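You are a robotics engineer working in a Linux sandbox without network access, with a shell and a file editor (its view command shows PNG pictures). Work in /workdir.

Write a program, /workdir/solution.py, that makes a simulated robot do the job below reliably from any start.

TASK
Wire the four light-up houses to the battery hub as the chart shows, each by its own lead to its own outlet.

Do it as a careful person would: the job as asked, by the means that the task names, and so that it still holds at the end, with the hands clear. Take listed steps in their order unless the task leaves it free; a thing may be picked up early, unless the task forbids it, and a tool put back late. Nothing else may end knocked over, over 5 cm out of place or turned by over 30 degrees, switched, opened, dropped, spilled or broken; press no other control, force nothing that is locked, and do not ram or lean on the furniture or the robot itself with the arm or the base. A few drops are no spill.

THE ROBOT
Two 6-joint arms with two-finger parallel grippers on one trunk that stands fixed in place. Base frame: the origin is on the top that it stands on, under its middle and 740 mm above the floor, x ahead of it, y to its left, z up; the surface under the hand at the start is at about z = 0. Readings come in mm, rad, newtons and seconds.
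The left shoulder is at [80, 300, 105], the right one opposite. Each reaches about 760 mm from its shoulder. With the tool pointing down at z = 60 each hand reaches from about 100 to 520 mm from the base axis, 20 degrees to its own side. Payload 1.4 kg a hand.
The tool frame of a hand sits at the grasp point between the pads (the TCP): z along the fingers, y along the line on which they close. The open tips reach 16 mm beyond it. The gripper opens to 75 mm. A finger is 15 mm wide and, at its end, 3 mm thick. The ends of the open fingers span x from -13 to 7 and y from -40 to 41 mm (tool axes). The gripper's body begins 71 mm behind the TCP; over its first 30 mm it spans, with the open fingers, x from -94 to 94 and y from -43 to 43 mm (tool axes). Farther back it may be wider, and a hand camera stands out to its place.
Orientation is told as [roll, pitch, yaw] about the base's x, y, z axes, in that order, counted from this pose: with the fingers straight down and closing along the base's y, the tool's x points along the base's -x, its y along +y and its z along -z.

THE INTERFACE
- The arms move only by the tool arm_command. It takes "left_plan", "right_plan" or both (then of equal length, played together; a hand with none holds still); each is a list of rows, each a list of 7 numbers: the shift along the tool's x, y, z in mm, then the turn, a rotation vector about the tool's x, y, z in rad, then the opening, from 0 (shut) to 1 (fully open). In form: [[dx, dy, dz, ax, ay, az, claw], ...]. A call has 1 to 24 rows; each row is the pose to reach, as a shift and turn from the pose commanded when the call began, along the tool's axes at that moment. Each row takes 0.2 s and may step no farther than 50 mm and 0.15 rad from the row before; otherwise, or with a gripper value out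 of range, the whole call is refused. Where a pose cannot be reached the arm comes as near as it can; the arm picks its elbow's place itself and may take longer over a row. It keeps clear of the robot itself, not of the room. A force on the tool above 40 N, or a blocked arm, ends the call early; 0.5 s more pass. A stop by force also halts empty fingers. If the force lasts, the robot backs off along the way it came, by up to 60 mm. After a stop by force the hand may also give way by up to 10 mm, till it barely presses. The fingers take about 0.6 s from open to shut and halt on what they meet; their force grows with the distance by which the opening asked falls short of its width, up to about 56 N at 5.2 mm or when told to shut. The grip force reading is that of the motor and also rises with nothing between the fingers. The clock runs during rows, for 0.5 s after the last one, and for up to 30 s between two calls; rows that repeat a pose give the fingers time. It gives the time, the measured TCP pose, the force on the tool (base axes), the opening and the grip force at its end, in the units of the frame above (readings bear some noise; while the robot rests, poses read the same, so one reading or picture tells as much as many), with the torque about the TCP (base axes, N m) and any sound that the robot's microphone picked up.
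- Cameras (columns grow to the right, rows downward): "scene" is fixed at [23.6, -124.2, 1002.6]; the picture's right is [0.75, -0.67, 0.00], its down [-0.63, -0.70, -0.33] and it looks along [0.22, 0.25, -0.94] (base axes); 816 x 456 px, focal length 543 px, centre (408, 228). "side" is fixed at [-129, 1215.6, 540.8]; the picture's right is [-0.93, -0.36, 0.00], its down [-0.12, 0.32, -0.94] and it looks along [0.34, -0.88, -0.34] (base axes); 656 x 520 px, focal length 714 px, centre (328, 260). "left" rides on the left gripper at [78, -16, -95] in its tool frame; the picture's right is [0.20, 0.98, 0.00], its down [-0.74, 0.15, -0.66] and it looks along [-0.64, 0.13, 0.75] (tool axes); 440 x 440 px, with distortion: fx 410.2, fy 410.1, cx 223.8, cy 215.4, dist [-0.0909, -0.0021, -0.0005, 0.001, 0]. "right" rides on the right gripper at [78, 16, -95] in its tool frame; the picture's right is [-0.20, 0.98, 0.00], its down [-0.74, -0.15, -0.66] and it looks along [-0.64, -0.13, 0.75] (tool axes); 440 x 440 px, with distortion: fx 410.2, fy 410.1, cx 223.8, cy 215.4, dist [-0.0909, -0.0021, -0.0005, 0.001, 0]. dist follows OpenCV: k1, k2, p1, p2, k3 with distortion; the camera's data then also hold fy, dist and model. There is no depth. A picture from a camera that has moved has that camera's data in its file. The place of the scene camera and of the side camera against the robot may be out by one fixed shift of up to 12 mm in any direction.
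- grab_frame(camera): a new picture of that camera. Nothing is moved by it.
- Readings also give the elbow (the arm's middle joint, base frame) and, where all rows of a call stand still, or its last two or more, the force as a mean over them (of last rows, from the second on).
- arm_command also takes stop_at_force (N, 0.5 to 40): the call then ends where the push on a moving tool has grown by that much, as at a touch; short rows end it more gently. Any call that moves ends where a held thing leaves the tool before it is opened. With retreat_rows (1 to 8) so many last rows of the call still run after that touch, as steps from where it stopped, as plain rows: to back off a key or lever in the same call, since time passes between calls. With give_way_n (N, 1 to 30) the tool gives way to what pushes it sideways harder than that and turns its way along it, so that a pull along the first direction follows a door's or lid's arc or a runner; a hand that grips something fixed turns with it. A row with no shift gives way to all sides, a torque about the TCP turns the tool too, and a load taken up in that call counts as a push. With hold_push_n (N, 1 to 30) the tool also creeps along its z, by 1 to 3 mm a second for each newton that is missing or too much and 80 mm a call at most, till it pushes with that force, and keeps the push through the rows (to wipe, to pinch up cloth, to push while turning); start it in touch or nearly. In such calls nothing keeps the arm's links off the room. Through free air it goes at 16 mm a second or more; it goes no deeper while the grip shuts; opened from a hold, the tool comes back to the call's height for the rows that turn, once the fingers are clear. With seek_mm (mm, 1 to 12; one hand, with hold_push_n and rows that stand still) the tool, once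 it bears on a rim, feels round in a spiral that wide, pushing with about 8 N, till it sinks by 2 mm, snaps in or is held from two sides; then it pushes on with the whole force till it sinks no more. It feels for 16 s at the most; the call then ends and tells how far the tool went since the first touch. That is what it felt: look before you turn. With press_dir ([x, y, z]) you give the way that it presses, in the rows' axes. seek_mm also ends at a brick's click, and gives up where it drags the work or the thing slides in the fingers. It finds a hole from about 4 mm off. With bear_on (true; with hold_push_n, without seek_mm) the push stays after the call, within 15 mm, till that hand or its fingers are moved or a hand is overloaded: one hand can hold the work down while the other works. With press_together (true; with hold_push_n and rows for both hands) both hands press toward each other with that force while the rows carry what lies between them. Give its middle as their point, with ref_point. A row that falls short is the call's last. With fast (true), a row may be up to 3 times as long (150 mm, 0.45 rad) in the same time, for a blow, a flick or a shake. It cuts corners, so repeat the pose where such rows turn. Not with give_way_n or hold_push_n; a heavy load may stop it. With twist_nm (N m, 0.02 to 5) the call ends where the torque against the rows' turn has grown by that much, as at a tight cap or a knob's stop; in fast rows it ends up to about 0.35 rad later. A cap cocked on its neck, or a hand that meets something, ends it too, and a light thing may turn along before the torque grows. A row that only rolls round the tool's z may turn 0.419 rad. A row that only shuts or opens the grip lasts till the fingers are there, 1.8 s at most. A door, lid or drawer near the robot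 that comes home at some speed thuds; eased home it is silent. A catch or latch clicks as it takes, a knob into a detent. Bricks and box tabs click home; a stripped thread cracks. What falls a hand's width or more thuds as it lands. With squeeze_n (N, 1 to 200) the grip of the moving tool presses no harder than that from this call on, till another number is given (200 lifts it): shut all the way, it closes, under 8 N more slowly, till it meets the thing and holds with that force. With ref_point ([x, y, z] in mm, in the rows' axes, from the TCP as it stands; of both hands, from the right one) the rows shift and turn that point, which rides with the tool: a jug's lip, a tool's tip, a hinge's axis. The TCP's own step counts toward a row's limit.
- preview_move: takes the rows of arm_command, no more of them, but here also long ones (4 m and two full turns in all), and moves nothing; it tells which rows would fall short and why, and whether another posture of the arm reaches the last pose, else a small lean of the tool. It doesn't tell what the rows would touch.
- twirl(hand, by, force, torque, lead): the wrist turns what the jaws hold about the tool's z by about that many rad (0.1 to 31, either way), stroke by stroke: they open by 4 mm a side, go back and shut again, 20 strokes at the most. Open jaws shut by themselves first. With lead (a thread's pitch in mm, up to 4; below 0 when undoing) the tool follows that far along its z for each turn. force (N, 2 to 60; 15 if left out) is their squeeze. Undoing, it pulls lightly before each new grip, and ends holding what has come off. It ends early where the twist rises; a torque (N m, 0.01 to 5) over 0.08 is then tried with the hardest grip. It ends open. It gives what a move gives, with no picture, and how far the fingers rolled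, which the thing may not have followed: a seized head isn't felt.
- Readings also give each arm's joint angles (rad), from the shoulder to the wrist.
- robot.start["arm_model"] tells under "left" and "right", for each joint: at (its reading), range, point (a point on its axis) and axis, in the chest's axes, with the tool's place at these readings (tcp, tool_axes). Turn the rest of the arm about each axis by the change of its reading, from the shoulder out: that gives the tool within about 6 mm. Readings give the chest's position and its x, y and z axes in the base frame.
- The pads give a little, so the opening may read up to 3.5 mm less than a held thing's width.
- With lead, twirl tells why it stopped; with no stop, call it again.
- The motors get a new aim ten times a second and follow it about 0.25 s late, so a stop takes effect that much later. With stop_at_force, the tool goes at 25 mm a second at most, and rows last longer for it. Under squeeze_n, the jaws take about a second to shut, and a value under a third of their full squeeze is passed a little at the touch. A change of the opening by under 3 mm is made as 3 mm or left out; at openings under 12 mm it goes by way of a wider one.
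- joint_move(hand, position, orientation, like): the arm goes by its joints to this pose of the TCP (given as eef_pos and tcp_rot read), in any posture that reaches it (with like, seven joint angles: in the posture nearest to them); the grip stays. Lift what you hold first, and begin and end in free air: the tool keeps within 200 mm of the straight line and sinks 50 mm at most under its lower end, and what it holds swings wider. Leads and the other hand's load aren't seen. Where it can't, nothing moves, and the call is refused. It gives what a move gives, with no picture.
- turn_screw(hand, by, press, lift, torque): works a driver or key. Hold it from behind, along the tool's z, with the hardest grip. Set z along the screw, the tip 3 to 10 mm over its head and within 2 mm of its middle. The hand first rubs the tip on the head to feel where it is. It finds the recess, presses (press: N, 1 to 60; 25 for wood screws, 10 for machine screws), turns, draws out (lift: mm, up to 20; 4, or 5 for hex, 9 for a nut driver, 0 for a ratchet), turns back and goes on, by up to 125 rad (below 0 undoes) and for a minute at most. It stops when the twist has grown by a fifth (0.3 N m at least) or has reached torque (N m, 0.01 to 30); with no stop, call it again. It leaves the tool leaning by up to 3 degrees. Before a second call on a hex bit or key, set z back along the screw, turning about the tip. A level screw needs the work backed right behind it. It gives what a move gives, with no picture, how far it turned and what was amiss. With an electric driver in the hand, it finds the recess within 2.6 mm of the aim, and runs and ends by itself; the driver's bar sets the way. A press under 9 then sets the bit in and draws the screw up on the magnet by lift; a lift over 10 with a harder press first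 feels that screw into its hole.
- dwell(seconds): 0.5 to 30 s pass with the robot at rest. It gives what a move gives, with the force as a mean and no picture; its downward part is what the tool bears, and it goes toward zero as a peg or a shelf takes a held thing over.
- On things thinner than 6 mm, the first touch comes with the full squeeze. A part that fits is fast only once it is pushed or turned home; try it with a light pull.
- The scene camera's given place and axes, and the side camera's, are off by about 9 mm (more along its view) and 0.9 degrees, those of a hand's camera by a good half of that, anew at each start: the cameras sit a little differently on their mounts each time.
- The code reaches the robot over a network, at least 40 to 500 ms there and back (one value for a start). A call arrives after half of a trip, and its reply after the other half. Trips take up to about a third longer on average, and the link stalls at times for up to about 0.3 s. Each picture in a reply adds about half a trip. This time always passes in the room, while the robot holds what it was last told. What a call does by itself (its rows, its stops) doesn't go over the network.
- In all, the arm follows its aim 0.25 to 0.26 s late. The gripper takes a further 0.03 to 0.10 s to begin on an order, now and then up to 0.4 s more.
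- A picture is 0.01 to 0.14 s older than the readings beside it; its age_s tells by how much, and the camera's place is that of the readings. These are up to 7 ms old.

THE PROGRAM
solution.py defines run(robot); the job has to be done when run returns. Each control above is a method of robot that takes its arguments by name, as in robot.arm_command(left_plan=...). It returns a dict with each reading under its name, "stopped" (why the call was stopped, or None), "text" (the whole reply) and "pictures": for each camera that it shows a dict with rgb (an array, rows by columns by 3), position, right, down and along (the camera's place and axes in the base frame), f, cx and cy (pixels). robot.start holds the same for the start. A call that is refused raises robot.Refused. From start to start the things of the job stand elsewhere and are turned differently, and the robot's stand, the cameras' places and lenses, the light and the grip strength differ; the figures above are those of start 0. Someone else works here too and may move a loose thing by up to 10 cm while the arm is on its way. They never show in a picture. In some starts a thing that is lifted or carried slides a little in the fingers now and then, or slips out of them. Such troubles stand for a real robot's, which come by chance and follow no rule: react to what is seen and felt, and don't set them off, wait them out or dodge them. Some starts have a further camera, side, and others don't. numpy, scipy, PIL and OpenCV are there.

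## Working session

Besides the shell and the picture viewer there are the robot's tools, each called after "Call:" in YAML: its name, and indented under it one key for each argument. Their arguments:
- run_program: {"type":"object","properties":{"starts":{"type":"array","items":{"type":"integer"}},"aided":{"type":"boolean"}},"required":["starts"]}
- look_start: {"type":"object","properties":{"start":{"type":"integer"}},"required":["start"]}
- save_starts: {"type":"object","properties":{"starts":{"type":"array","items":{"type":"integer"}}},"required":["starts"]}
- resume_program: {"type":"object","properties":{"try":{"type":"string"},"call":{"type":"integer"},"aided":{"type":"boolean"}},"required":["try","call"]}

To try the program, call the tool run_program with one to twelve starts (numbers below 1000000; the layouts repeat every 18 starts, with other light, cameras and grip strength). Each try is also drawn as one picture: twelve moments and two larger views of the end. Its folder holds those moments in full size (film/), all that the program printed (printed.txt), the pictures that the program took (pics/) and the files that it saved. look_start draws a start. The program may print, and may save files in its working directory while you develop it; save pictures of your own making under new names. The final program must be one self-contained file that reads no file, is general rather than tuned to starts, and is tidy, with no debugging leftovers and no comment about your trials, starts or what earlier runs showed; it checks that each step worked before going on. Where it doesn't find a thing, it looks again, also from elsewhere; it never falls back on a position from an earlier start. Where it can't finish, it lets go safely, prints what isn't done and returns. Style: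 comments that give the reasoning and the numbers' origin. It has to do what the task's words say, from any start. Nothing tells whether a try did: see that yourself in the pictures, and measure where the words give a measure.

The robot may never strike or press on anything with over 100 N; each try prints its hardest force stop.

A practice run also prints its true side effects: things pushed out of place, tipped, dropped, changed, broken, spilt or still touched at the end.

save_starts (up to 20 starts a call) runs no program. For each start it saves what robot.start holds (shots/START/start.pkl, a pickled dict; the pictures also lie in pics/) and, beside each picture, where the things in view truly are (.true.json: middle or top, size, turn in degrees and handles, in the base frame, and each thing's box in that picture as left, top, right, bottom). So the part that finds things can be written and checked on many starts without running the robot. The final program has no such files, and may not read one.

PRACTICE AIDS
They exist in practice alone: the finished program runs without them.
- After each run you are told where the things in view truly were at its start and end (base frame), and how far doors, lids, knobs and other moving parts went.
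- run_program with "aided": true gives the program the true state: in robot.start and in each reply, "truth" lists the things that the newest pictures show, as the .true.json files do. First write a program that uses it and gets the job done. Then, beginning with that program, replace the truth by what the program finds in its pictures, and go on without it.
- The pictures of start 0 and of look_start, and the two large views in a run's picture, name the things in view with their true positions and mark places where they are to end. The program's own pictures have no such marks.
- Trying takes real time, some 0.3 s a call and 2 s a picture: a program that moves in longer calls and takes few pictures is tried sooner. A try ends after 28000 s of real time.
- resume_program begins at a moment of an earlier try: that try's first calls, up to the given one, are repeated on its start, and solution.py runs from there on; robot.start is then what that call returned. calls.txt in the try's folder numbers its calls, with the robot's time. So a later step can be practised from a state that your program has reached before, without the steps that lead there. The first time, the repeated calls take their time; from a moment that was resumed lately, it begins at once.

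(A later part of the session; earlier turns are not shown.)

```bash
cd /workdir && cat parts/h_job.py
```

```text
# ---------------------------------------------------------------- the wiring

class Grip:
    """A way to take a plug by its flanks. The fingers tilt toward its pin (or,
    turned, toward its cord) and may lean aside to keep off a plinth. Shifted ahead
    or back, they pinch the pin or the boot instead, to tug the plug into the open."""
    PLUG_IN_TILT = 0.5      # less, and the fingers' beaks meet the house; more, and the camera nears the table

    def __init__(self, tilt, turned=False, lean=0.0, opening=34, shift=0.0):
        # The fingertips end by the body's middle, their lowest corner 3.6 mm over the table: above the cords.
        hand = hand_pose([2 * np.cos(tilt) - 16 * np.sin(tilt) - 1.6 + shift, 0,
                          16 * np.cos(tilt) + 7 * np.sin(tilt) - 3.9 + 8 * abs(lean)], 0, tilt)
        self.facing = Pose(R=rot(Z * np.pi * turned))
        self.tool = self.facing @ Pose(R=rot(X * lean)) @ hand
        self.held = (self.facing @ hand).inv()      # the pads roll the plug square to them
        self.opening = opening
        self.tug = self.facing.R[:, 0] * 50 * np.sign(shift) if shift else None
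        self.plugs_in = tilt == self.PLUG_IN_TILT and not turned and not shift
        self.cost = 3 * abs(lean) + (34 - opening) / 16 + (self.PLUG_IN_TILT - tilt) + 0.3 * turned + 3 * bool(shift)
        self.name = f"tilt {tilt} turned {turned} lean {lean} open {opening} shift {shift}"  # DEBUG

    def on(self, plug, up=0, along=0):
        return (plug @ Pose(X * along) @ self.tool).moved(Z * up)

    def over(self, plug):
        """From here the camera has the plug just above the fingertips."""
        return self.on(plug, 42).moved(-15 * (plug @ self.facing).R[:, 0])


GRIPS = [Grip(tilt, turned, lean, opening) for tilt in (0.5, 0.3, 0.1) for turned in (False, True)
         for lean, opening in ((0, 34), (0, 26), (-0.15, 26), (0.15, 26), (-0.3, 26), (0.3, 26))]
# These shifts leave 1.5 mm between the fingers and the body's end.
GRIPS += [Grip(tilt, turned, lean, 14, shift) for lean in (0, -0.2, 0.2) for tilt, turned, shift in
          ((0.5, False, -21.7), (0.1, False, 23.2), (0.1, True, 23.2), (0.3, True, 25.4), (0.5, True, 27.7))]
PLAIN_GRIP = GRIPS[0]

# The pin is 9 mm long. Its detent is met at 3 mm and gives way at 5.6 at the latest.
PIN_LENGTH, PIN_ENTERED, PIN_HOME = PIN_TIP - PLUG_FRONT, 1.8, 7.3


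class Job:
    def __init__(self, robot):
        self.room = Room()
        self.hands = Hands(robot, self.room)
        self.held = None            # a held plug's pose in the tool's frame
        self.colour = None          # the lead in hand, or about to be
        self.last_seen = None       # where its plug was before it went missing
        self.tries = 0              # with this lead, since a plug went in
        self.chance = np.random.default_rng(0)

    # ---- looking

    def survey(self):
        for arm in self.hands.arms:
            arm.move(Pose(arm.pose.p + [-30, 0, 35], rot(-Y * 0.25) @ arm.pose.R))
            for retry in range(4):
                if arm.eye is None:
                    arm.move(hand_pose(arm.kin.base + [250, -60 * retry * np.sign(arm.kin.base[1]), 140], 0, 0.15))
                    arm.find_camera()
            if arm.eye is None:
                raise Trouble(f"the {arm.side} camera does not show the fingers")
        self.hands.park(self.hands.arms[1])
        self.hands.busy = self.hands.arms[0]
        find_fixtures(self.hands, self.room)
        read_chart(self.hands, self.room)

    def sight(self, view, fixture, guess):
        """The fit of a fixture in this view."""
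        fit = fit_shape(view, fixture.shape, guess, spread_of([3, 3, 3, 0.02, 0.02, 0.02]), (8, 6, 4, 3, 2, 2))
        if fit.support < 0.8:
            fits = search(view, fixture.shape, [guess.moved(Y * y) for y in (-10, 10)])
            fit = max([fit] + [f for f in fits if norm(f.pose.p - guess.p) < 35], key=lambda f: f.support * min(f.count, 60))
        taken = [(fit.pose @ s.home).at(part) for s in self.room.sockets if s.fixture is fixture and s.filled
                 for part in (PLUG_BODY, PLUG_BOOT)]
        fit = fit_shape(view.hiding(taken, 3), fixture.shape, fit.pose, spread_of([3, 3, 3, 0.03, 0.03, 0.03]), (3, 2, 2))
        log("    sight", show(fit.pose), round(fit.support, 2), fit.count)
        if fit.support < 0.62 or fit.count < 30:
            raise Trouble("a socket could not be made out")
        return fit

    def check_hold(self, arm, view, fresh=False):
        """Is the plug still held, and how? The pads fix its y, its roll and its yaw."""
        if not 11.5 < arm.width < 15.5:
            raise Trouble(f"the {self.colour} plug is not held well: the fingers are {arm.width:.1f} mm apart")
        shape, guess = held_shape(self.colour, view.tool), view.tool @ self.held
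        known = fit_shape(view.whole, shape, guess, spread_of([0.1] * 3 + [0.002] * 3), (2,))
        best = known
        if fresh or known.support < 0.75:
            free = spread_of([3, 0.15, 3, 0.03, 0.08, 0.015], guess.R)
            best = fit_shape(view.whole, shape, guess, free, (6, 4, 3, 2, 2))
            if best.support < 0.7:
                begins = [guess @ Pose([x, 0, z], rot(Y * pitch))
                          for x, z, pitch in itertools.product((-5, 0, 5), (-3, 0, 3), (-0.25, 0, 0.25))]
                best = max([best] + [fit_shape(view.whole, shape, b, free, (6, 4, 3, 2, 2)) for b in begins],
                           key=lambda fit: fit.support)
        # A white plug before a white plinth shows few edges: only a clearly better fit means that it slid.
        if fresh or best.support > known.support + 0.15:
            self.held = view.tool.inv() @ best.pose
        log("    hold", show(PLAIN_GRIP.tool @ self.held), "w", arm.width, "known", round(known.support, 2), "best", round(best.support, 2), best.count, when=best is not known)

    def inspect(self, view, socket, guess):
        """Sees from the free hand whether a plug is in the socket and how deep;
        gives its pose and the fixture's fit."""
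        fixture = self.sight(view, socket.fixture, guess)
        seat = fixture.pose @ socket.home
        along = spread_of([2, 0.5, 0.5, 0.05, 0.02, 0.02], seat.R)
        fit = max((fit_shape(view, seated_shape(socket.colour), seat @ Pose(-X * out), along, (4, 3, 2, 2))
                   for out in (0, 3.5, 7)), key=lambda f: f.support)
        inside = sample(view.likeness(socket.colour), view.project(fit.pose.at(box((-12, -4, 3), (8, 4, 7))))).mean()
        socket.filled = fit.support > 0.45 and inside > 0.4
        socket.depth = PIN_LENGTH + (seat.inv() @ fit.pose).p[0] if socket.filled else 0.0
        socket.checked = True
        log("  inspect", socket.colour, socket.name, show(seat.inv() @ fit.pose), "support", round(fit.support, 2), fit.count, "inside", round(float(inside), 2))
        return fit.pose, fixture

    # ---- choosing

    def room_for(self, arm, grip, plug, but=None):
        """The clearance of this grip on a plug at this pose; very low if the arm
        cannot reach it, and 15 mm farther."""
        poses = [grip.on(plug), grip.over(plug)] + ([] if grip.tug is None else [grip.on(plug @ Pose(grip.tug), 12)])
        outward = level(arm.kin.base, arm.kin.bearing(plug.p)).R[:, 0]
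        if any(arm.kin.solve(pose.moved(15 * outward))[1] < 0.12 for pose in poses):
            return -99
        clearance = self.hands.clearance(arm, grip.opening, but)
        return min(clearance(pose) for pose in poses)

    def sockets_for(self, arm, colour):
        return [s for s in self.room.open_sockets(colour) if arm.kin.solve(PLAIN_GRIP.on(s.seat))[1] > 0.15]

    def resting_place(self, arm, held, start, but=None):
        """A free spot and a heading at which this hand can lay a plug down, and a
        hand that reaches its socket can take it up with the plain grip."""
        room, colour = self.room, self.colour
        cords = sum(room.cords[c] * (0.2 if c == colour else 1) for c in COLOURS).reshape(len(set(room.cells[:, 0])), -1)
        cords = cv2.GaussianBlur(cords, (0, 0), 3.5).ravel()
        good = (room.cells[:, :2] % 20 == 0).all(axis=1) & (abs(room.before_row(room.cells) - 165) < 80)
        good &= (room.cells[:, 1] > room.span[0] + 80) & (room.cells[:, 1] < room.span[1] - 80)
        for other in room.plugs:
            good &= (other is but) | (np.linalg.norm(room.cells - other.pose.p, axis=1) > 62)
        for socket in room.sockets:
            if socket.filled and socket.colour == colour:
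                good &= np.linalg.norm(room.cells - socket.seat.p, axis=1) < 0.7 * CORD_LENGTH
        seats = np.array([s.seat.p for s in room.open_sockets(colour)])
        options = [(12 * cord + norm(cell - start.p) / 120 + np.linalg.norm(seats - cell, axis=1).min() / 300
                    + 0.4 * abs(wrap(heading - start.heading)) + 0.5 * self.whim(),
                    level(cell * [1, 1, 0] + Z * PLUG_HALF, heading))
                   for cell, cord in zip(room.cells[good], cords[good]) for heading in np.arange(-5, 6) * 0.3]
        takers = [a for a in self.hands.arms if self.sockets_for(a, colour)]
        clearance = self.hands.clearance(arm, 34, but)
        for _, place in sorted(options, key=lambda option: option[0]):
            hand = place @ held.inv()
            # The cord may turn the plug a little once it is let go.
            if (arm.kin.solve(hand)[1] > 0.15 and arm.kin.solve(hand.moved(Z * 60))[1] > 0.05 and clearance(hand) > 10
                    and any(norm(place.p - a.kin.base) < 460 and all(
                        self.room_for(a, PLAIN_GRIP, place @ Pose(R=rot(Z * turn)), but) > 8 for turn in (-0.4, 0.4))
                        for a in takers)):
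                return place
        return None

    def choose(self, plugs):
        """The plug of a lead to take next, the hand, the grip and the socket; no
        socket if the plug has to be laid down and taken afresh."""
        options, room = [], self.room
        for plug, arm, grip in itertools.product(plugs, self.hands.arms, GRIPS):
            clearance = self.room_for(arm, grip, plug.pose, plug)
            if clearance < -1:
                continue
            # A stretched arm is the less exact.
            cost = (grip.cost + 0.5 * max(0, 5 - clearance) + max(0, norm(plug.pose.p - arm.kin.base) - 460) / 40
                    + room.before_row(plug.pose.p) / 150 + 0.2 * (arm is not self.hands.busy) + 2 * self.whim())
            options.append((cost + 3, plug, arm, grip, None))
            for socket in self.sockets_for(arm, plug.colour) if grip.plugs_in else []:
                options.append((cost + norm(socket.seat.p - plug.pose.p) / 400 + norm(socket.seat.p - arm.kin.base) / 200 - 2
                                + 4 * sum(room.burial(socket, p) for p in plugs if p is not plug), plug, arm, grip, socket))
        for cost, plug, arm, grip, socket in sorted(options, key=lambda option: option[0])[:25]:
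            if socket or grip.tug is not None or self.resting_place(arm, grip.held, plug.pose, plug):
                log("CHOOSE", plug.colour, plug.pose.p.round(), round(np.degrees(plug.pose.heading)), arm.side, grip.name, socket and socket.name, round(cost, 1))
                return plug, arm, grip, socket
        log("NOTE no grip", [(p.pose.p.round(), round(np.degrees(p.pose.heading))) for p in plugs])
        for plug in plugs:
            room.drop(plug)
        raise Trouble(f"no hand can get at a {self.colour} plug")

    def whim(self):
        """A chance cost that grows with the vain tries, so that they are not just repeated."""
        return max(0, self.tries - 2) * self.chance.random()

    # ---- handling

    def close_on(self, arm, grip, pose, locate, but, landing=0):
        """From over a plug, goes down round it by sight and shuts the fingers. If they
        land off its middle, they comb along it from there. Gives the plug's pose."""
        def go(up, along, opening, enough):
            nonlocal pose
            for _ in range(4):
                if self.hands.clearance(arm, opening, but)(grip.on(pose, up, along)) < -4:
                    raise Trouble(f"there is no room for the fingers by the {self.colour} plug")
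                arm.move(grip.on(pose, up, along), 60, opening)
                pose = locate(arm.look(), pose)
                miss = pose.R.T @ (grip.on(pose, up, along).p - arm.pose.p)
                log("   down", up, along, "miss", miss.round(1), np.degrees(rotvec(pose.R.T @ grip.on(pose).R @ arm.pose.R.T @ pose.R)).round(1), (arm.lag * 1000).round()[:, 1:4].ravel())
                if (abs(miss) < enough).all():
                    return
            if miss[2] < -5:
                raise Trouble(f"the fingers do not get down by the {self.colour} plug")

        # Still above the plug, the fingers are centred, lest one come down on it.
        go(19, landing, max(grip.opening, 26), [4, max(1.5, (grip.opening - 22) / 4), 4])
        if landing:
            go(0, landing, grip.opening, [4, 3, 1.5])
        go(0, 0, grip.opening, [2, 3.5, 1.4])
        arm.fingers(0)
        return pose

    def take_hold(self, arm, grip, pose):
        self.held = Pose((arm.pose.inv() @ pose).p * [1, 0, 1], grip.held.R)
        self.check_hold(arm, arm.look(), True)

    def pick(self, arm, plug, grip):
        def locate(view, pose):
            fit = fit_plug(view, plug.colour, pose)
            if fit.rating < 0.7:
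                fit = max([fit] + [f for f in find_plugs(view, plug.colour) if norm(f.pose.p - pose.p) < 15
                                   and abs(wrap(f.pose.heading - pose.heading)) < 1], key=lambda f: f.rating)
            log("     fit", fit.pose.p.round(1), round(np.degrees(fit.pose.heading)), round(float(fit.rating), 2), fit.count)
            if fit.count < 25:      # the fingers hide it
                return pose
            if fit.rating < 0.4:
                raise Trouble(f"the {plug.colour} plug is no longer where it was")
            # It lies level, unless one end rests on a cord.
            pitch = -np.arcsin(fit.pose.R[2, 0])
            return level(fit.pose.p, fit.pose.heading) @ Pose(R=rot(Y * pitch * ramp(abs(pitch), 0.04, 0.1)))

        over = grip.over(plug.pose)
        self.hands.travel(arm, over, 75 if self.hands.clearance(arm, 75, plug)(over) > 5 else max(grip.opening, 26), plug)
        view = arm.look()
        self.last_seen = plug.pose.p
        if plug not in self.room.note(view):
            self.room.drop(plug)
            raise Trouble(f"the {plug.colour} plug is no longer where it was")
        if self.room_for(arm, grip, plug.pose, plug) < -3:
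            raise Trouble(f"the {plug.colour} plug needs another grip")
        self.room.drop(plug)
        clearance = self.hands.clearance(arm, grip.opening)

        def within_reach(pose):
            return clearance(pose) > -1 and arm.kin.solve(pose, arm.q)[1] > 0.1

        # The fingertips cover 20 mm of the plug's length; they land where no cord crosses.
        cords = crossings(view, plug.colour, plug.pose) if grip.tug is None else np.zeros(0)
        landing = min((at for at in (0, -5, 5, -10, 10, -15, 15, -20)
                       if at == 0 or (grip.tug is None and within_reach(grip.on(plug.pose, 0, at)))),
                      key=lambda at: ramp(abs(cords - at), 12, 6).sum() + abs(at) / 15 + self.whim())
        log("NOTE cords", cords, "landing", landing, when=len(cords))
        pose = self.close_on(arm, grip, plug.pose, locate, None, landing)
        for socket in self.room.sockets:
            socket.checked = False
        if grip.tug is not None:
            log("NOTE tug width", arm.width)
            arm.move(arm.pose.moved(pose.R @ grip.tug + Z * 3), 50, learn=False)
            self.last_seen = pose.at(grip.tug)
            return self.let_go(arm, 14)
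        self.take_hold(arm, grip, pose)
        # Drawn back first, it comes out from under a cord or a seated plug.
        back = arm.pose.moved(Z * 3 - 35 * pose.R[:, 0])
        covered = any(s.filled and norm((s.seat.p - pose.p)[:2]) < 55 for s in self.room.sockets)
        if ((cords > landing).any() or covered) and within_reach(back):
            arm.move(back, 80)
        arm.move(arm.pose.moved(Z * 50), 120)
        self.check_hold(arm, arm.look(), True)

    def let_go(self, arm, opening=31):
        """Takes the strain off, opens just wide enough to clear a neighbour, and rises."""
        arm.move(arm.pose, learn=False)
        self.held = None
        arm.fingers(opening)
        ahead = arm.pose.R[:, 2] * [1, 1, 0]
        arm.move(arm.pose.moved(Z * 48 - 35 * ahead), 100)

    def lay_down(self, arm):
        place = self.resting_place(arm, self.held, arm.pose @ self.held)
        if place is None:
            raise Trouble(f"there is no place to lay the {self.colour} plug")
        log("  lay at", place.p, round(np.degrees(place.heading)))
        goal = place @ self.held.inv()
        # Coming in pin first leaves the cord trailing straight behind.
        self.hands.travel(arm, goal.moved(Z * 40 - 25 * place.R[:, 0]))
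        arm.move(goal.moved(Z * 0.5), 70, learn=False)
        self.let_go(arm)
        self.room.plugs.append(Plug(self.colour, place))
        self.room.note(arm.look())

    def plug_in(self, arm, socket):
        """Lines the pin up by sight, feels it in lightly and pushes it home."""
        def goal(gap, offset=0):
            return fixture @ socket.home @ Pose(-X * (gap + PIN_LENGTH) + offset) @ self.held.inv()

        fixture, aside = socket.fixture.pose, np.zeros(3)
        self.hands.travel(arm, goal(90, Z * 25))
        self.check_hold(arm, arm.look(), True)
        for attempt in range(6):
            if self.hands.clearance(arm, 14, socket)(socket.seat @ self.held.inv()) < -3:
                raise Trouble(f"the {socket.colour} plug sits askew in the fingers")
            for step, (gap, up) in enumerate([(40, 12)] * (attempt == 0) + [(18, 0)] + [(5, 0)] * 6):
                arm.move(goal(gap, Z * up + aside), 150 if gap > 20 else 50)
                fixture, tip = self.pin_tip(arm, socket, fixture)
                if gap == 5 and norm((tip - aside)[1:]) < 0.5 + 0.1 * step:
                    break
            since, seat = arm.q, fixture @ socket.home @ Pose(aside)
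            self.press(arm, seat, since, [(-3, 0), (-2, 0), (-1, 0), (-1, 0), (0, 0), (1, 1), (2, 1.5), (3, 2), (3, 2),
                                          (3, 2), (4, 3), (5, 4), (6.5, 5.5), (8, 7), (8, 7), (8, 7)])
            tip = self.pin_tip(arm, socket, fixture)[1]
            if tip[0] > PIN_ENTERED:
                return self.push_home(arm, socket, fixture, since)
            log("NOTE missed", tip.round(1))
            # The socket takes the pin from 2.4 mm off. Aim against the miss; where none shows, try round about.
            miss = tip[1:] if norm(tip[1:]) > 1.5 else 4 * np.array([np.sin(2.4 * attempt), np.cos(2.4 * attempt)])
            aside = np.r_[0, np.clip(0.5 * aside[1:] - 0.45 * miss, -2.5, 2.5)]
        arm.move(goal(40), 80)
        raise Trouble(f"the {socket.colour} plug did not find {socket.name}")

    def pin_tip(self, arm, socket, fixture):
        """The fixture's pose, and the place of the held plug's tip from the socket's mouth."""
        view = arm.look()
        self.check_hold(arm, view)
        plug = view.tool @ self.held
        fixture = self.sight(view.hiding([plug.at(part) for part in (PLUG_BODY, PLUG_PIN, PLUG_BOOT)], 3),
                             socket.fixture, fixture).pose
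        tip = ((fixture @ socket.home).inv() @ plug).at(X * PIN_TIP) - X * PLUG_FRONT
        log("   tip", tip.round(1), np.degrees(rotvec(((fixture @ socket.home).inv() @ plug).R)).round(1))
        return fixture, tip

    def press(self, arm, seat, since, rows):
        """Each row: how deep to aim the pin, and with what force along it."""
        aims = [arm.bent(seat @ Pose(X * (depth - PIN_LENGTH)) @ self.held.inv(), seat.R[:, 0] * force,
                         seat.at(X * PLUG_FRONT), since) for depth, force in rows]
        try:
            arm.play(aims)
        except Trouble:
            pass        # the arm takes a hard push for a block and eases off; the picture tells how far it got

    def push_home(self, arm, socket, fixture, since):
        """With the pin in the socket's mouth: short pushes, each harder, until it is home."""
        socket.filled = True
        try:
            for peak in (30, 36, 42):
                self.press(arm, fixture @ socket.home, since,
                           [(PIN_LENGTH, share * peak) for share in (0.3, 0.5, 0.75, 0.95, 1, 0.8, 0.5, 0.25, 0.1, 0.1)])
                log("   pushed", peak)
                if self.pin_tip(arm, socket, fixture)[1][0] > PIN_HOME:
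                    break
        finally:
            self.let_go(arm)
        view = arm.look()
        self.hands.calibration.learn(view, socket.fixture, self.inspect(view, socket, fixture)[1])
        socket.checked = False
        if socket.depth < PIN_HOME:
            raise Trouble(f"the {socket.colour} plug is not home in {socket.name}")
        self.tries = 0

    def push_again(self, socket):
        """Takes hold of a plug that sticks in its socket but is not home."""
        def locate(view, pose):
            return self.inspect(view, socket, pose @ socket.home.inv())[0]

        self.colour = socket.colour
        arm = min(self.hands.arms, key=lambda a: norm(socket.seat.p - a.kin.base))
        self.hands.travel(arm, PLAIN_GRIP.over(socket.seat), PLAIN_GRIP.opening, socket)
        pose = locate(arm.look(), socket.seat)
        if socket.filled and socket.depth < PIN_HOME:
            pose = self.close_on(arm, PLAIN_GRIP, pose, locate, socket)
            self.take_hold(arm, PLAIN_GRIP, pose)
            fixture = self.pin_tip(arm, socket, pose @ socket.home.inv())[0]
            self.push_home(arm, socket, fixture, arm.kin.solve(arm.pose.moved(-X * 5), arm.q)[0])

    # ---- the whole job

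    def free_hand(self):
        """After a setback: lays down what is still held, and gets the fingers off the table."""
        arm = self.hands.busy
        if self.held is not None and 11.5 < arm.width < 15.5 and arm.pose.p[2] > 35:
            try:
                return self.lay_down(arm)
            except Trouble:
                if arm.width > 11.5:
                    arm.move(arm.pose.moved(-X * max(0, 70 - self.room.before_row(arm.pose.p))), 80)
                    arm.move(arm.pose.moved(Z * (PLUG_HALF + 3 - (arm.pose @ self.held).p[2])), 60, learn=False)
        if self.held is not None:
            self.last_seen = arm.pose.p * [1, 1, 0]
        if self.held is not None or (arm and arm.pose.p[2] < 50):
            self.let_go(arm)

    def wire_one_end(self):
        """One lead is finished before the next is touched, so that they don't tangle."""
        room = self.room
        colours = [c for c in COLOURS if room.open_sockets(c)]
        if self.colour not in colours or self.tries > 8:
            for colour in colours:
                hunt(self.hands, room, colour)
            order = room.lead_order(colours)
            log("NOTE order", order)
            self.colour, self.last_seen, self.tries = min(order, key=lambda c: c == self.colour), None, 0
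        self.tries += 1
        hunt(self.hands, room, self.colour, self.last_seen, 0.7 * np.sin(2 * self.tries - 2))
        plug, arm, grip, socket = self.choose(room.loose(self.colour))
        self.pick(arm, plug, grip)
        if socket:
            self.plug_in(arm, socket)
        elif self.held is not None:
            self.lay_down(arm)

    def check_fixture(self, fixture, turn):
        sockets = [s for s in self.room.sockets if s.fixture is fixture]
        view = self.hands.look_at(np.mean([s.seat.p for s in sockets], axis=0), 220, (0.15, 0.3, 0.45),
                                  fixture.pose.heading, turn, 0.3)
        if view is None:
            raise Trouble("there is no place to look at a socket from")
        for socket in sockets:
            self.inspect(view, socket, fixture.pose)

    def wire(self):
        sockets, setbacks, most = self.room.sockets, 0, 0
        for _ in range(100):
            try:
                self.free_hand()
                shallow = [s for s in sockets if s.filled and s.depth < PIN_HOME]
                if shallow and setbacks % 4 < 3:
                    self.push_again(shallow[0])
                elif not all(s.filled for s in sockets):
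                    self.wire_one_end()
                elif not all(s.checked for s in sockets):
                    self.check_fixture(min((s.fixture for s in sockets if not s.checked), key=lambda f: f.pose.p[1]),
                                       0.3 * np.sin(2 * setbacks))
                elif shallow:
                    self.push_again(shallow[0])
                else:
                    return
            except Trouble as trouble:
                print("setback:", trouble)
                log("SETBACK", trouble)
                setbacks += 1
            home = sum(s.depth >= PIN_HOME for s in sockets)
            if home > most:
                setbacks, most = 0, home
            if setbacks > 16:
                return

    def finish(self):
        for _ in range(3):
            try:
                self.free_hand()
                if self.hands.busy:
                    self.hands.park(self.hands.busy)
            except Trouble as trouble:
                print("setback:", trouble)
        undone = [f"{s.colour} lead to {s.name}" for s in self.room.sockets if s.depth < PIN_HOME]
        if undone or not self.room.sockets:
            print("not done:", ", ".join(undone) or "no lead is wired")
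        else:
            print("all eight plugs are home")


def run(robot):
    job = Job(robot)
    try:
        job.survey()
        job.wire()
    except Trouble as trouble:
        print("gave up:", trouble)
    job.finish()
```

```bash
cd /workdir && cat parts/a_head.py parts/e_arm.py
```

```text
"""Wires the four light-up houses to the battery hub as the chart shows.

Lengths are in mm, angles in rad, forces in N; places are in the base frame
unless a comment says otherwise.
"""
import copy
import itertools

import cv2
import numpy as np
from scipy.ndimage import gaussian_filter1d
from scipy.spatial.transform import Rotation

# ---------------------------------------------------------------- geometry

X, Y, Z = np.eye(3)
TOOL_DOWN = np.diag([-1.0, 1.0, -1.0])      # tool axes at roll = pitch = yaw = 0


def rot(vector):
    return cv2.Rodrigues(np.asarray(vector, float))[0]


def rotvec(matrix):
    return Rotation.from_matrix(matrix).as_rotvec()


def norm(vector):
    return float(np.linalg.norm(vector))


def wrap(angle):
    return (angle + np.pi) % (2 * np.pi) - np.pi


class Pose:
    """A place p and axes R (columns); a @ b chains two poses."""

    def __init__(self, p=(0, 0, 0), R=None):
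        self.p = np.array(p, float)
        self.R = np.eye(3) if R is None else np.array(R, float)

    def __matmul__(self, other):
        return Pose(self.p + self.R @ other.p, self.R @ other.R)

    def inv(self):
        return Pose(-self.R.T @ self.p, self.R.T)

    def at(self, points):
        return np.asarray(points, float) @ self.R.T + self.p

    def moved(self, shift):
        return Pose(self.p + shift, self.R)

    def toward(self, other, part):
        return Pose(self.p + part * (other.p - self.p),
                    rot(part * rotvec(other.R @ self.R.T)) @ self.R)

    @property
    def heading(self):
        return float(np.arctan2(self.R[1, 0], self.R[0, 0]))


def level(p, heading):
    return Pose(p, rot(Z * heading))


# ---------------------------------------------------------------- the arms

class Trouble(Exception):
    """A step did not work; it may be tried again."""


def hand_pose(p, heading, tilt):
    """The fingers point down and, by tilt, ahead; the camera is behind them."""
    return Pose(p, rot(Z * heading) @ rot(-Y * tilt) @ TOOL_DOWN)


class Kinematics:
    """The six real joints of an arm (the model's third is a dummy)."""
    USED = [0, 1, 3, 4, 5, 6]

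    def __init__(self, start, side):
        model = start["arm_model"][side]
        chest = Pose(start["chest position"], Rotation.from_matrix(np.array(start["chest axes"]).T).as_matrix())
        self.home, self.range = (np.array(model[k])[self.USED] for k in ("at", "range"))
        self.points = chest.at(np.array(model["point"])[self.USED])
        self.axes = np.array(model["axis"])[self.USED] @ chest.R.T
        self.axes /= np.linalg.norm(self.axes, axis=1, keepdims=True)
        self.tool = chest @ Pose(model["tcp"], Rotation.from_matrix(np.array(model["tool_axes"]).T).as_matrix())
        self.base = self.points[0] * [1, 1, 0]

    def corrected(self, errors):
        """The arm as it truly is, if its joints read short by the first six errors
        and it stands shifted by the last three."""
        true = copy.copy(self)
        true.home, true.points, true.tool = self.home - errors[:6], self.points + errors[6:], self.tool.moved(errors[6:])
        return true

    def bearing(self, point):
        return float(np.arctan2(point[1] - self.base[1], point[0] - self.base[0]))

    def forward(self, q):
        """The tool's pose and its Jacobian."""
        link, points, axes = Pose(), [], []
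        for point, axis, angle in zip(self.points, self.axes, q - self.home):
            points.append(link.at(point))
            axes.append(link.R @ axis)
            turn = rot(axis * angle)
            link = link @ Pose(point - turn @ point, turn)
        tool = link @ self.tool
        return tool, np.vstack([np.cross(axes, tool.p - np.array(points)).T, np.array(axes).T])

    def solve(self, goal, q=None):
        """Joint angles for a pose, and how far (rad) they keep from the joints'
        ends and from a stretched elbow; below 0 if it is out of reach."""
        if q is None:
            q = self.home.copy()
            q[0] += (self.bearing(goal.p) - self.bearing(self.tool.p)) * self.axes[0, 2]
            q[5] += wrap(np.arctan2(-goal.R[0, 1], goal.R[1, 1]) - self.bearing(goal.p)) * self.axes[5, 2]
        for _ in range(16):
            tool, jacobian = self.forward(q)
            miss = np.r_[(goal.p - tool.p) / 200, rotvec(goal.R @ tool.R.T)]
            if abs(miss).max() < 5e-5:
                # The elbow is straight at 0.24 rad.
                return q, min((q - self.range[:, 0]).min(), (self.range[:, 1] - q).min(), q[2] - 0.45)
            jacobian[:3] /= 200
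            step = np.linalg.solve(jacobian.T @ jacobian + 2e-4 * np.eye(6), jacobian.T @ miss)
            q = q + step * min(1, 0.4 / (abs(step).max() + 1e-9))
        return q, -1.0

    def route(self, start, q, goal, speed):
        """Joint angles row by row, easing in and out. The TCP goes straight; the
        hand turns as its joints would, so never through the roll's dead sector."""
        end, room = self.solve(goal, q if norm(rotvec(goal.R @ start.R.T)) < 0.5 else None)
        if room < 0.02:
            raise Trouble("a pose is out of reach")
        # A radian counts as the 250 mm from the wrist to the fingertips.
        length = max(norm(goal.p - start.p), 250 * abs(end - q).max())
        count = int(np.ceil(max(1.5 * length / (0.2 * speed), 0.55 * length ** 0.5, 1)))
        route = [q]
        for share in (1 - np.cos(np.pi * np.arange(1, count + 1) / count)) / 2:
            between = q + share * (end - q)
            step, room = self.solve(Pose(start.toward(goal, share).p, self.forward(between)[0].R), between)
            if room < 0 and share > 0.2:
                raise Trouble("the way is out of reach")
            route.append(step if room >= 0 else between)
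        return np.array(route)


class Arm:
    """Moves one arm. Its joints are springs with dry friction: each stops short
    of its aim by a lag that depends on the way it turns. The aim is led by that
    lag, and the lag is learnt from the readings as the arm goes."""
    # Measured by turning each joint to and fro, and by pressing on a plinth.
    LAG = np.array([[-8, -24, -20, -16, -14, -15], [8, 18, 14, 16, 14, 15]]) / 1000
    STIFFNESS = np.array([80, 80, 80, 10, 10, 10]) * 1000.0     # N mm / rad

    def __init__(self, robot, side):
        self.robot, self.side = robot, side
        self.told = self.kin = Kinematics(robot.start, side)        # as it reads, and as it truly is
        self.lag = self.LAG.copy()
        self.take(robot.start)
        self.aim = self.read            # the pose last commanded
        self.opening = 75.0             # the opening last commanded
        self.mount = self.read.inv() @ camera_pose(robot.start["pictures"][side])
        self.eye = find_camera(robot.start["pictures"][side], self.mount, self.width)

    @property
    def pose(self):
        return self.kin.forward(self.q)[0]

    def find_camera(self):
        self.eye = find_camera(self.robot.grab_frame(camera=self.side)["pictures"][self.side], self.mount, self.width)

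    def take(self, reading):
        place, turn, joints, self.width = (reading[f"{self.side}_{name}"] for name in
                                           ("eef_pos", "tcp_rot", "joint angles", "grip_width"))
        self.read = Pose(place, Rotation.from_euler("xyz", turn).as_matrix() @ TOOL_DOWN)
        self.q = self.told.solve(self.read, np.array(joints)[self.told.USED])[0]

    def play(self, aims, opening=None):
        """Sends these aims as rows, with more between where a step is too long."""
        self.opening = self.opening if opening is None else opening
        rows, last = [], self.aim
        for aim in aims:
            count = int(max(norm(aim.p - last.p) / 48, norm(rotvec(aim.R @ last.R.T)) / 0.14)) + 1
            rows += [last.toward(aim, (k + 1) / count) for k in range(count)]
            last = aim
        for first in range(0, len(rows), 24):
            part = rows[first:first + 24]
            steps = [self.aim.inv() @ aim for aim in part]
            plan = [[float(v) for v in (*s.p, *rotvec(s.R), self.opening / 75)] for s in steps]
            try:
                reading = self.robot.arm_command(**{f"{self.side}_plan": plan})
            except self.robot.Refused as refusal:
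                raise Trouble(f"a move was refused: {refusal}") from None
            self.take(reading)
            self.aim = part[-1]
            short = [reading[k] for k in reading if k.startswith(f"{self.side} hand")]
            if reading["stopped"] or short:
                self.aim = self.read
                raise Trouble(f"the {self.side} arm was held up: {reading['stopped'] or short[0]}")

    def fingers(self, opening):
        self.play([self.aim] * 5, opening)

    def lead(self, turn):
        """How far ahead to aim each joint for this turn; a joint that is to stay
        is aimed at the middle of its slack, where it does not creep."""
        way = np.where(abs(turn) > 0.0008, np.sign(turn), 0)
        return self.lag.mean(axis=0) + 0.9 * way * (self.lag[1] - self.lag[0]) / 2

    def move(self, goal, speed=200, opening=None, learn=True):
        route = self.kin.route(self.pose, self.q, goal, speed)
        turns = [route[min(k + 2, len(route) - 1)] - route[max(k - 3, 0)] for k in range(1, len(route))]
        if norm(route[-1] - route[0]) < 0.15:
            turns = [route[-1] - route[0]] * len(turns)
        low, high = self.kin.range.T
        aims = [np.clip(q + self.lead(turn), low + 0.01, high - 0.01) for q, turn in zip(route[1:], turns)]
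        self.play([self.told.forward(q)[0] for q in aims + aims[-1:]], opening)
        if learn:
            lags = (aims[-1] - self.q - 0.1 * self.lag.mean(axis=0)) / 0.9
            for joint in np.flatnonzero(abs(turns[-1]) > 0.0008):
                way = int(turns[-1][joint] > 0)
                usual = self.LAG[way, joint]
                self.lag[way, joint] += 0.6 * (np.clip(lags[joint], usual - 0.02, usual + 0.02) - self.lag[way, joint])

    def bent(self, goal, force, point, since):
        """The aim at which the soft joints, coming from the angles since, put the
        hand at the goal and press with this force at this point."""
        q = self.kin.solve(goal, self.q)[0]
        load = self.kin.forward(q)[1].T @ np.r_[force, np.cross(point - goal.p, force)]
        return self.told.forward(q + load / self.STIFFNESS + self.lead(q - since))[0]

    def look(self):
        """A picture from this hand; it also tells where the hand has crept to."""
        picture = self.robot.grab_frame(camera=self.side)["pictures"][self.side]
        self.read = camera_pose(picture) @ self.mount.inv()
        self.q = self.told.solve(self.read, self.q)[0]
        tool = self.pose
        whole = View(picture, tool @ self.eye)
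        view = whole.hiding([tool.at(part) for part in finger_parts(self.width) + [FINGER_RAILS]], 2)
        view.arm, view.q, view.tool, view.whole = self, self.q, tool, whole
        return view

    def place(self, view):
        """Moves one of its views to where it is now thought to have been taken."""
        view.tool = self.kin.forward(view.q)[0]
        view.pose = view.whole.pose = view.tool @ self.eye


class Calibration:
    """The joints read off by fixed angles and each arm by a fixed shift, which adds
    up to centimetres. Least squares finds these errors and the fixtures' places
    together: a fixture stands level, and in one place from wherever it is seen."""
    ARM_DOUBT = [0.02] * 3 + [0.06] * 3 + [9] * 3
    # What such errors leave unexplained in a sighting: the links' flex, the camera's mount.
    NOISE = spread_of([1.5] * 3 + [0.008] * 3)

    def __init__(self, arms):
        self.arms, self.fixtures, self.sightings = arms, [], []
        self.state = np.zeros(18)       # nine errors an arm, then x, y and heading of each fixture

    def learn(self, view, fixture, fit):
        if fixture not in self.fixtures:
            self.fixtures.append(fixture)
            self.state = np.r_[self.state, fit.pose.p[:2], fit.pose.heading]
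        self.sightings.append((view.arm, view.q, fixture, view.tool.inv() @ fit.pose, np.linalg.inv(fit.spread + self.NOISE)))
        prior = np.r_[np.tile(self.ARM_DOUBT, 2) ** -2.0, np.zeros(len(self.state) - 18)]
        self.apply()
        for _ in range(4):
            info, pull = np.diag(prior), -prior * self.state
            for arm, q, fixture, relative, weight in self.sightings:
                tool, jacobian = arm.kin.forward(q)
                seen = tool @ relative
                miss = np.r_[fixture.pose.p - seen.p, rotvec(fixture.pose.R @ seen.R.T)]
                a, f = 9 * self.arms.index(arm), 18 + 3 * self.fixtures.index(fixture)
                gain = np.zeros((6, len(self.state)))
                gain[:, a:a + 6] = jacobian
                gain[:3, a:a + 9] += np.c_[np.cross(jacobian[3:].T, seen.p - tool.p).T, np.eye(3)]
                gain[[0, 1, 5], [f, f + 1, f + 2]] = -1
                weighted = gain.T @ weight / (1 + miss @ weight @ miss / 20)       # wild sightings count little
                info, pull = info + weighted @ gain, pull + weighted @ miss
            self.state = self.state + np.linalg.solve(info, pull)
            self.apply()

    def apply(self):
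        for arm, errors in zip(self.arms, self.state[:18].reshape(2, 9)):
            arm.kin = arm.told.corrected(errors)
        for fixture, (x, y, heading) in zip(self.fixtures, self.state[18:].reshape(-1, 3)):
            fixture.pose = level([x, y, 0], heading)
```

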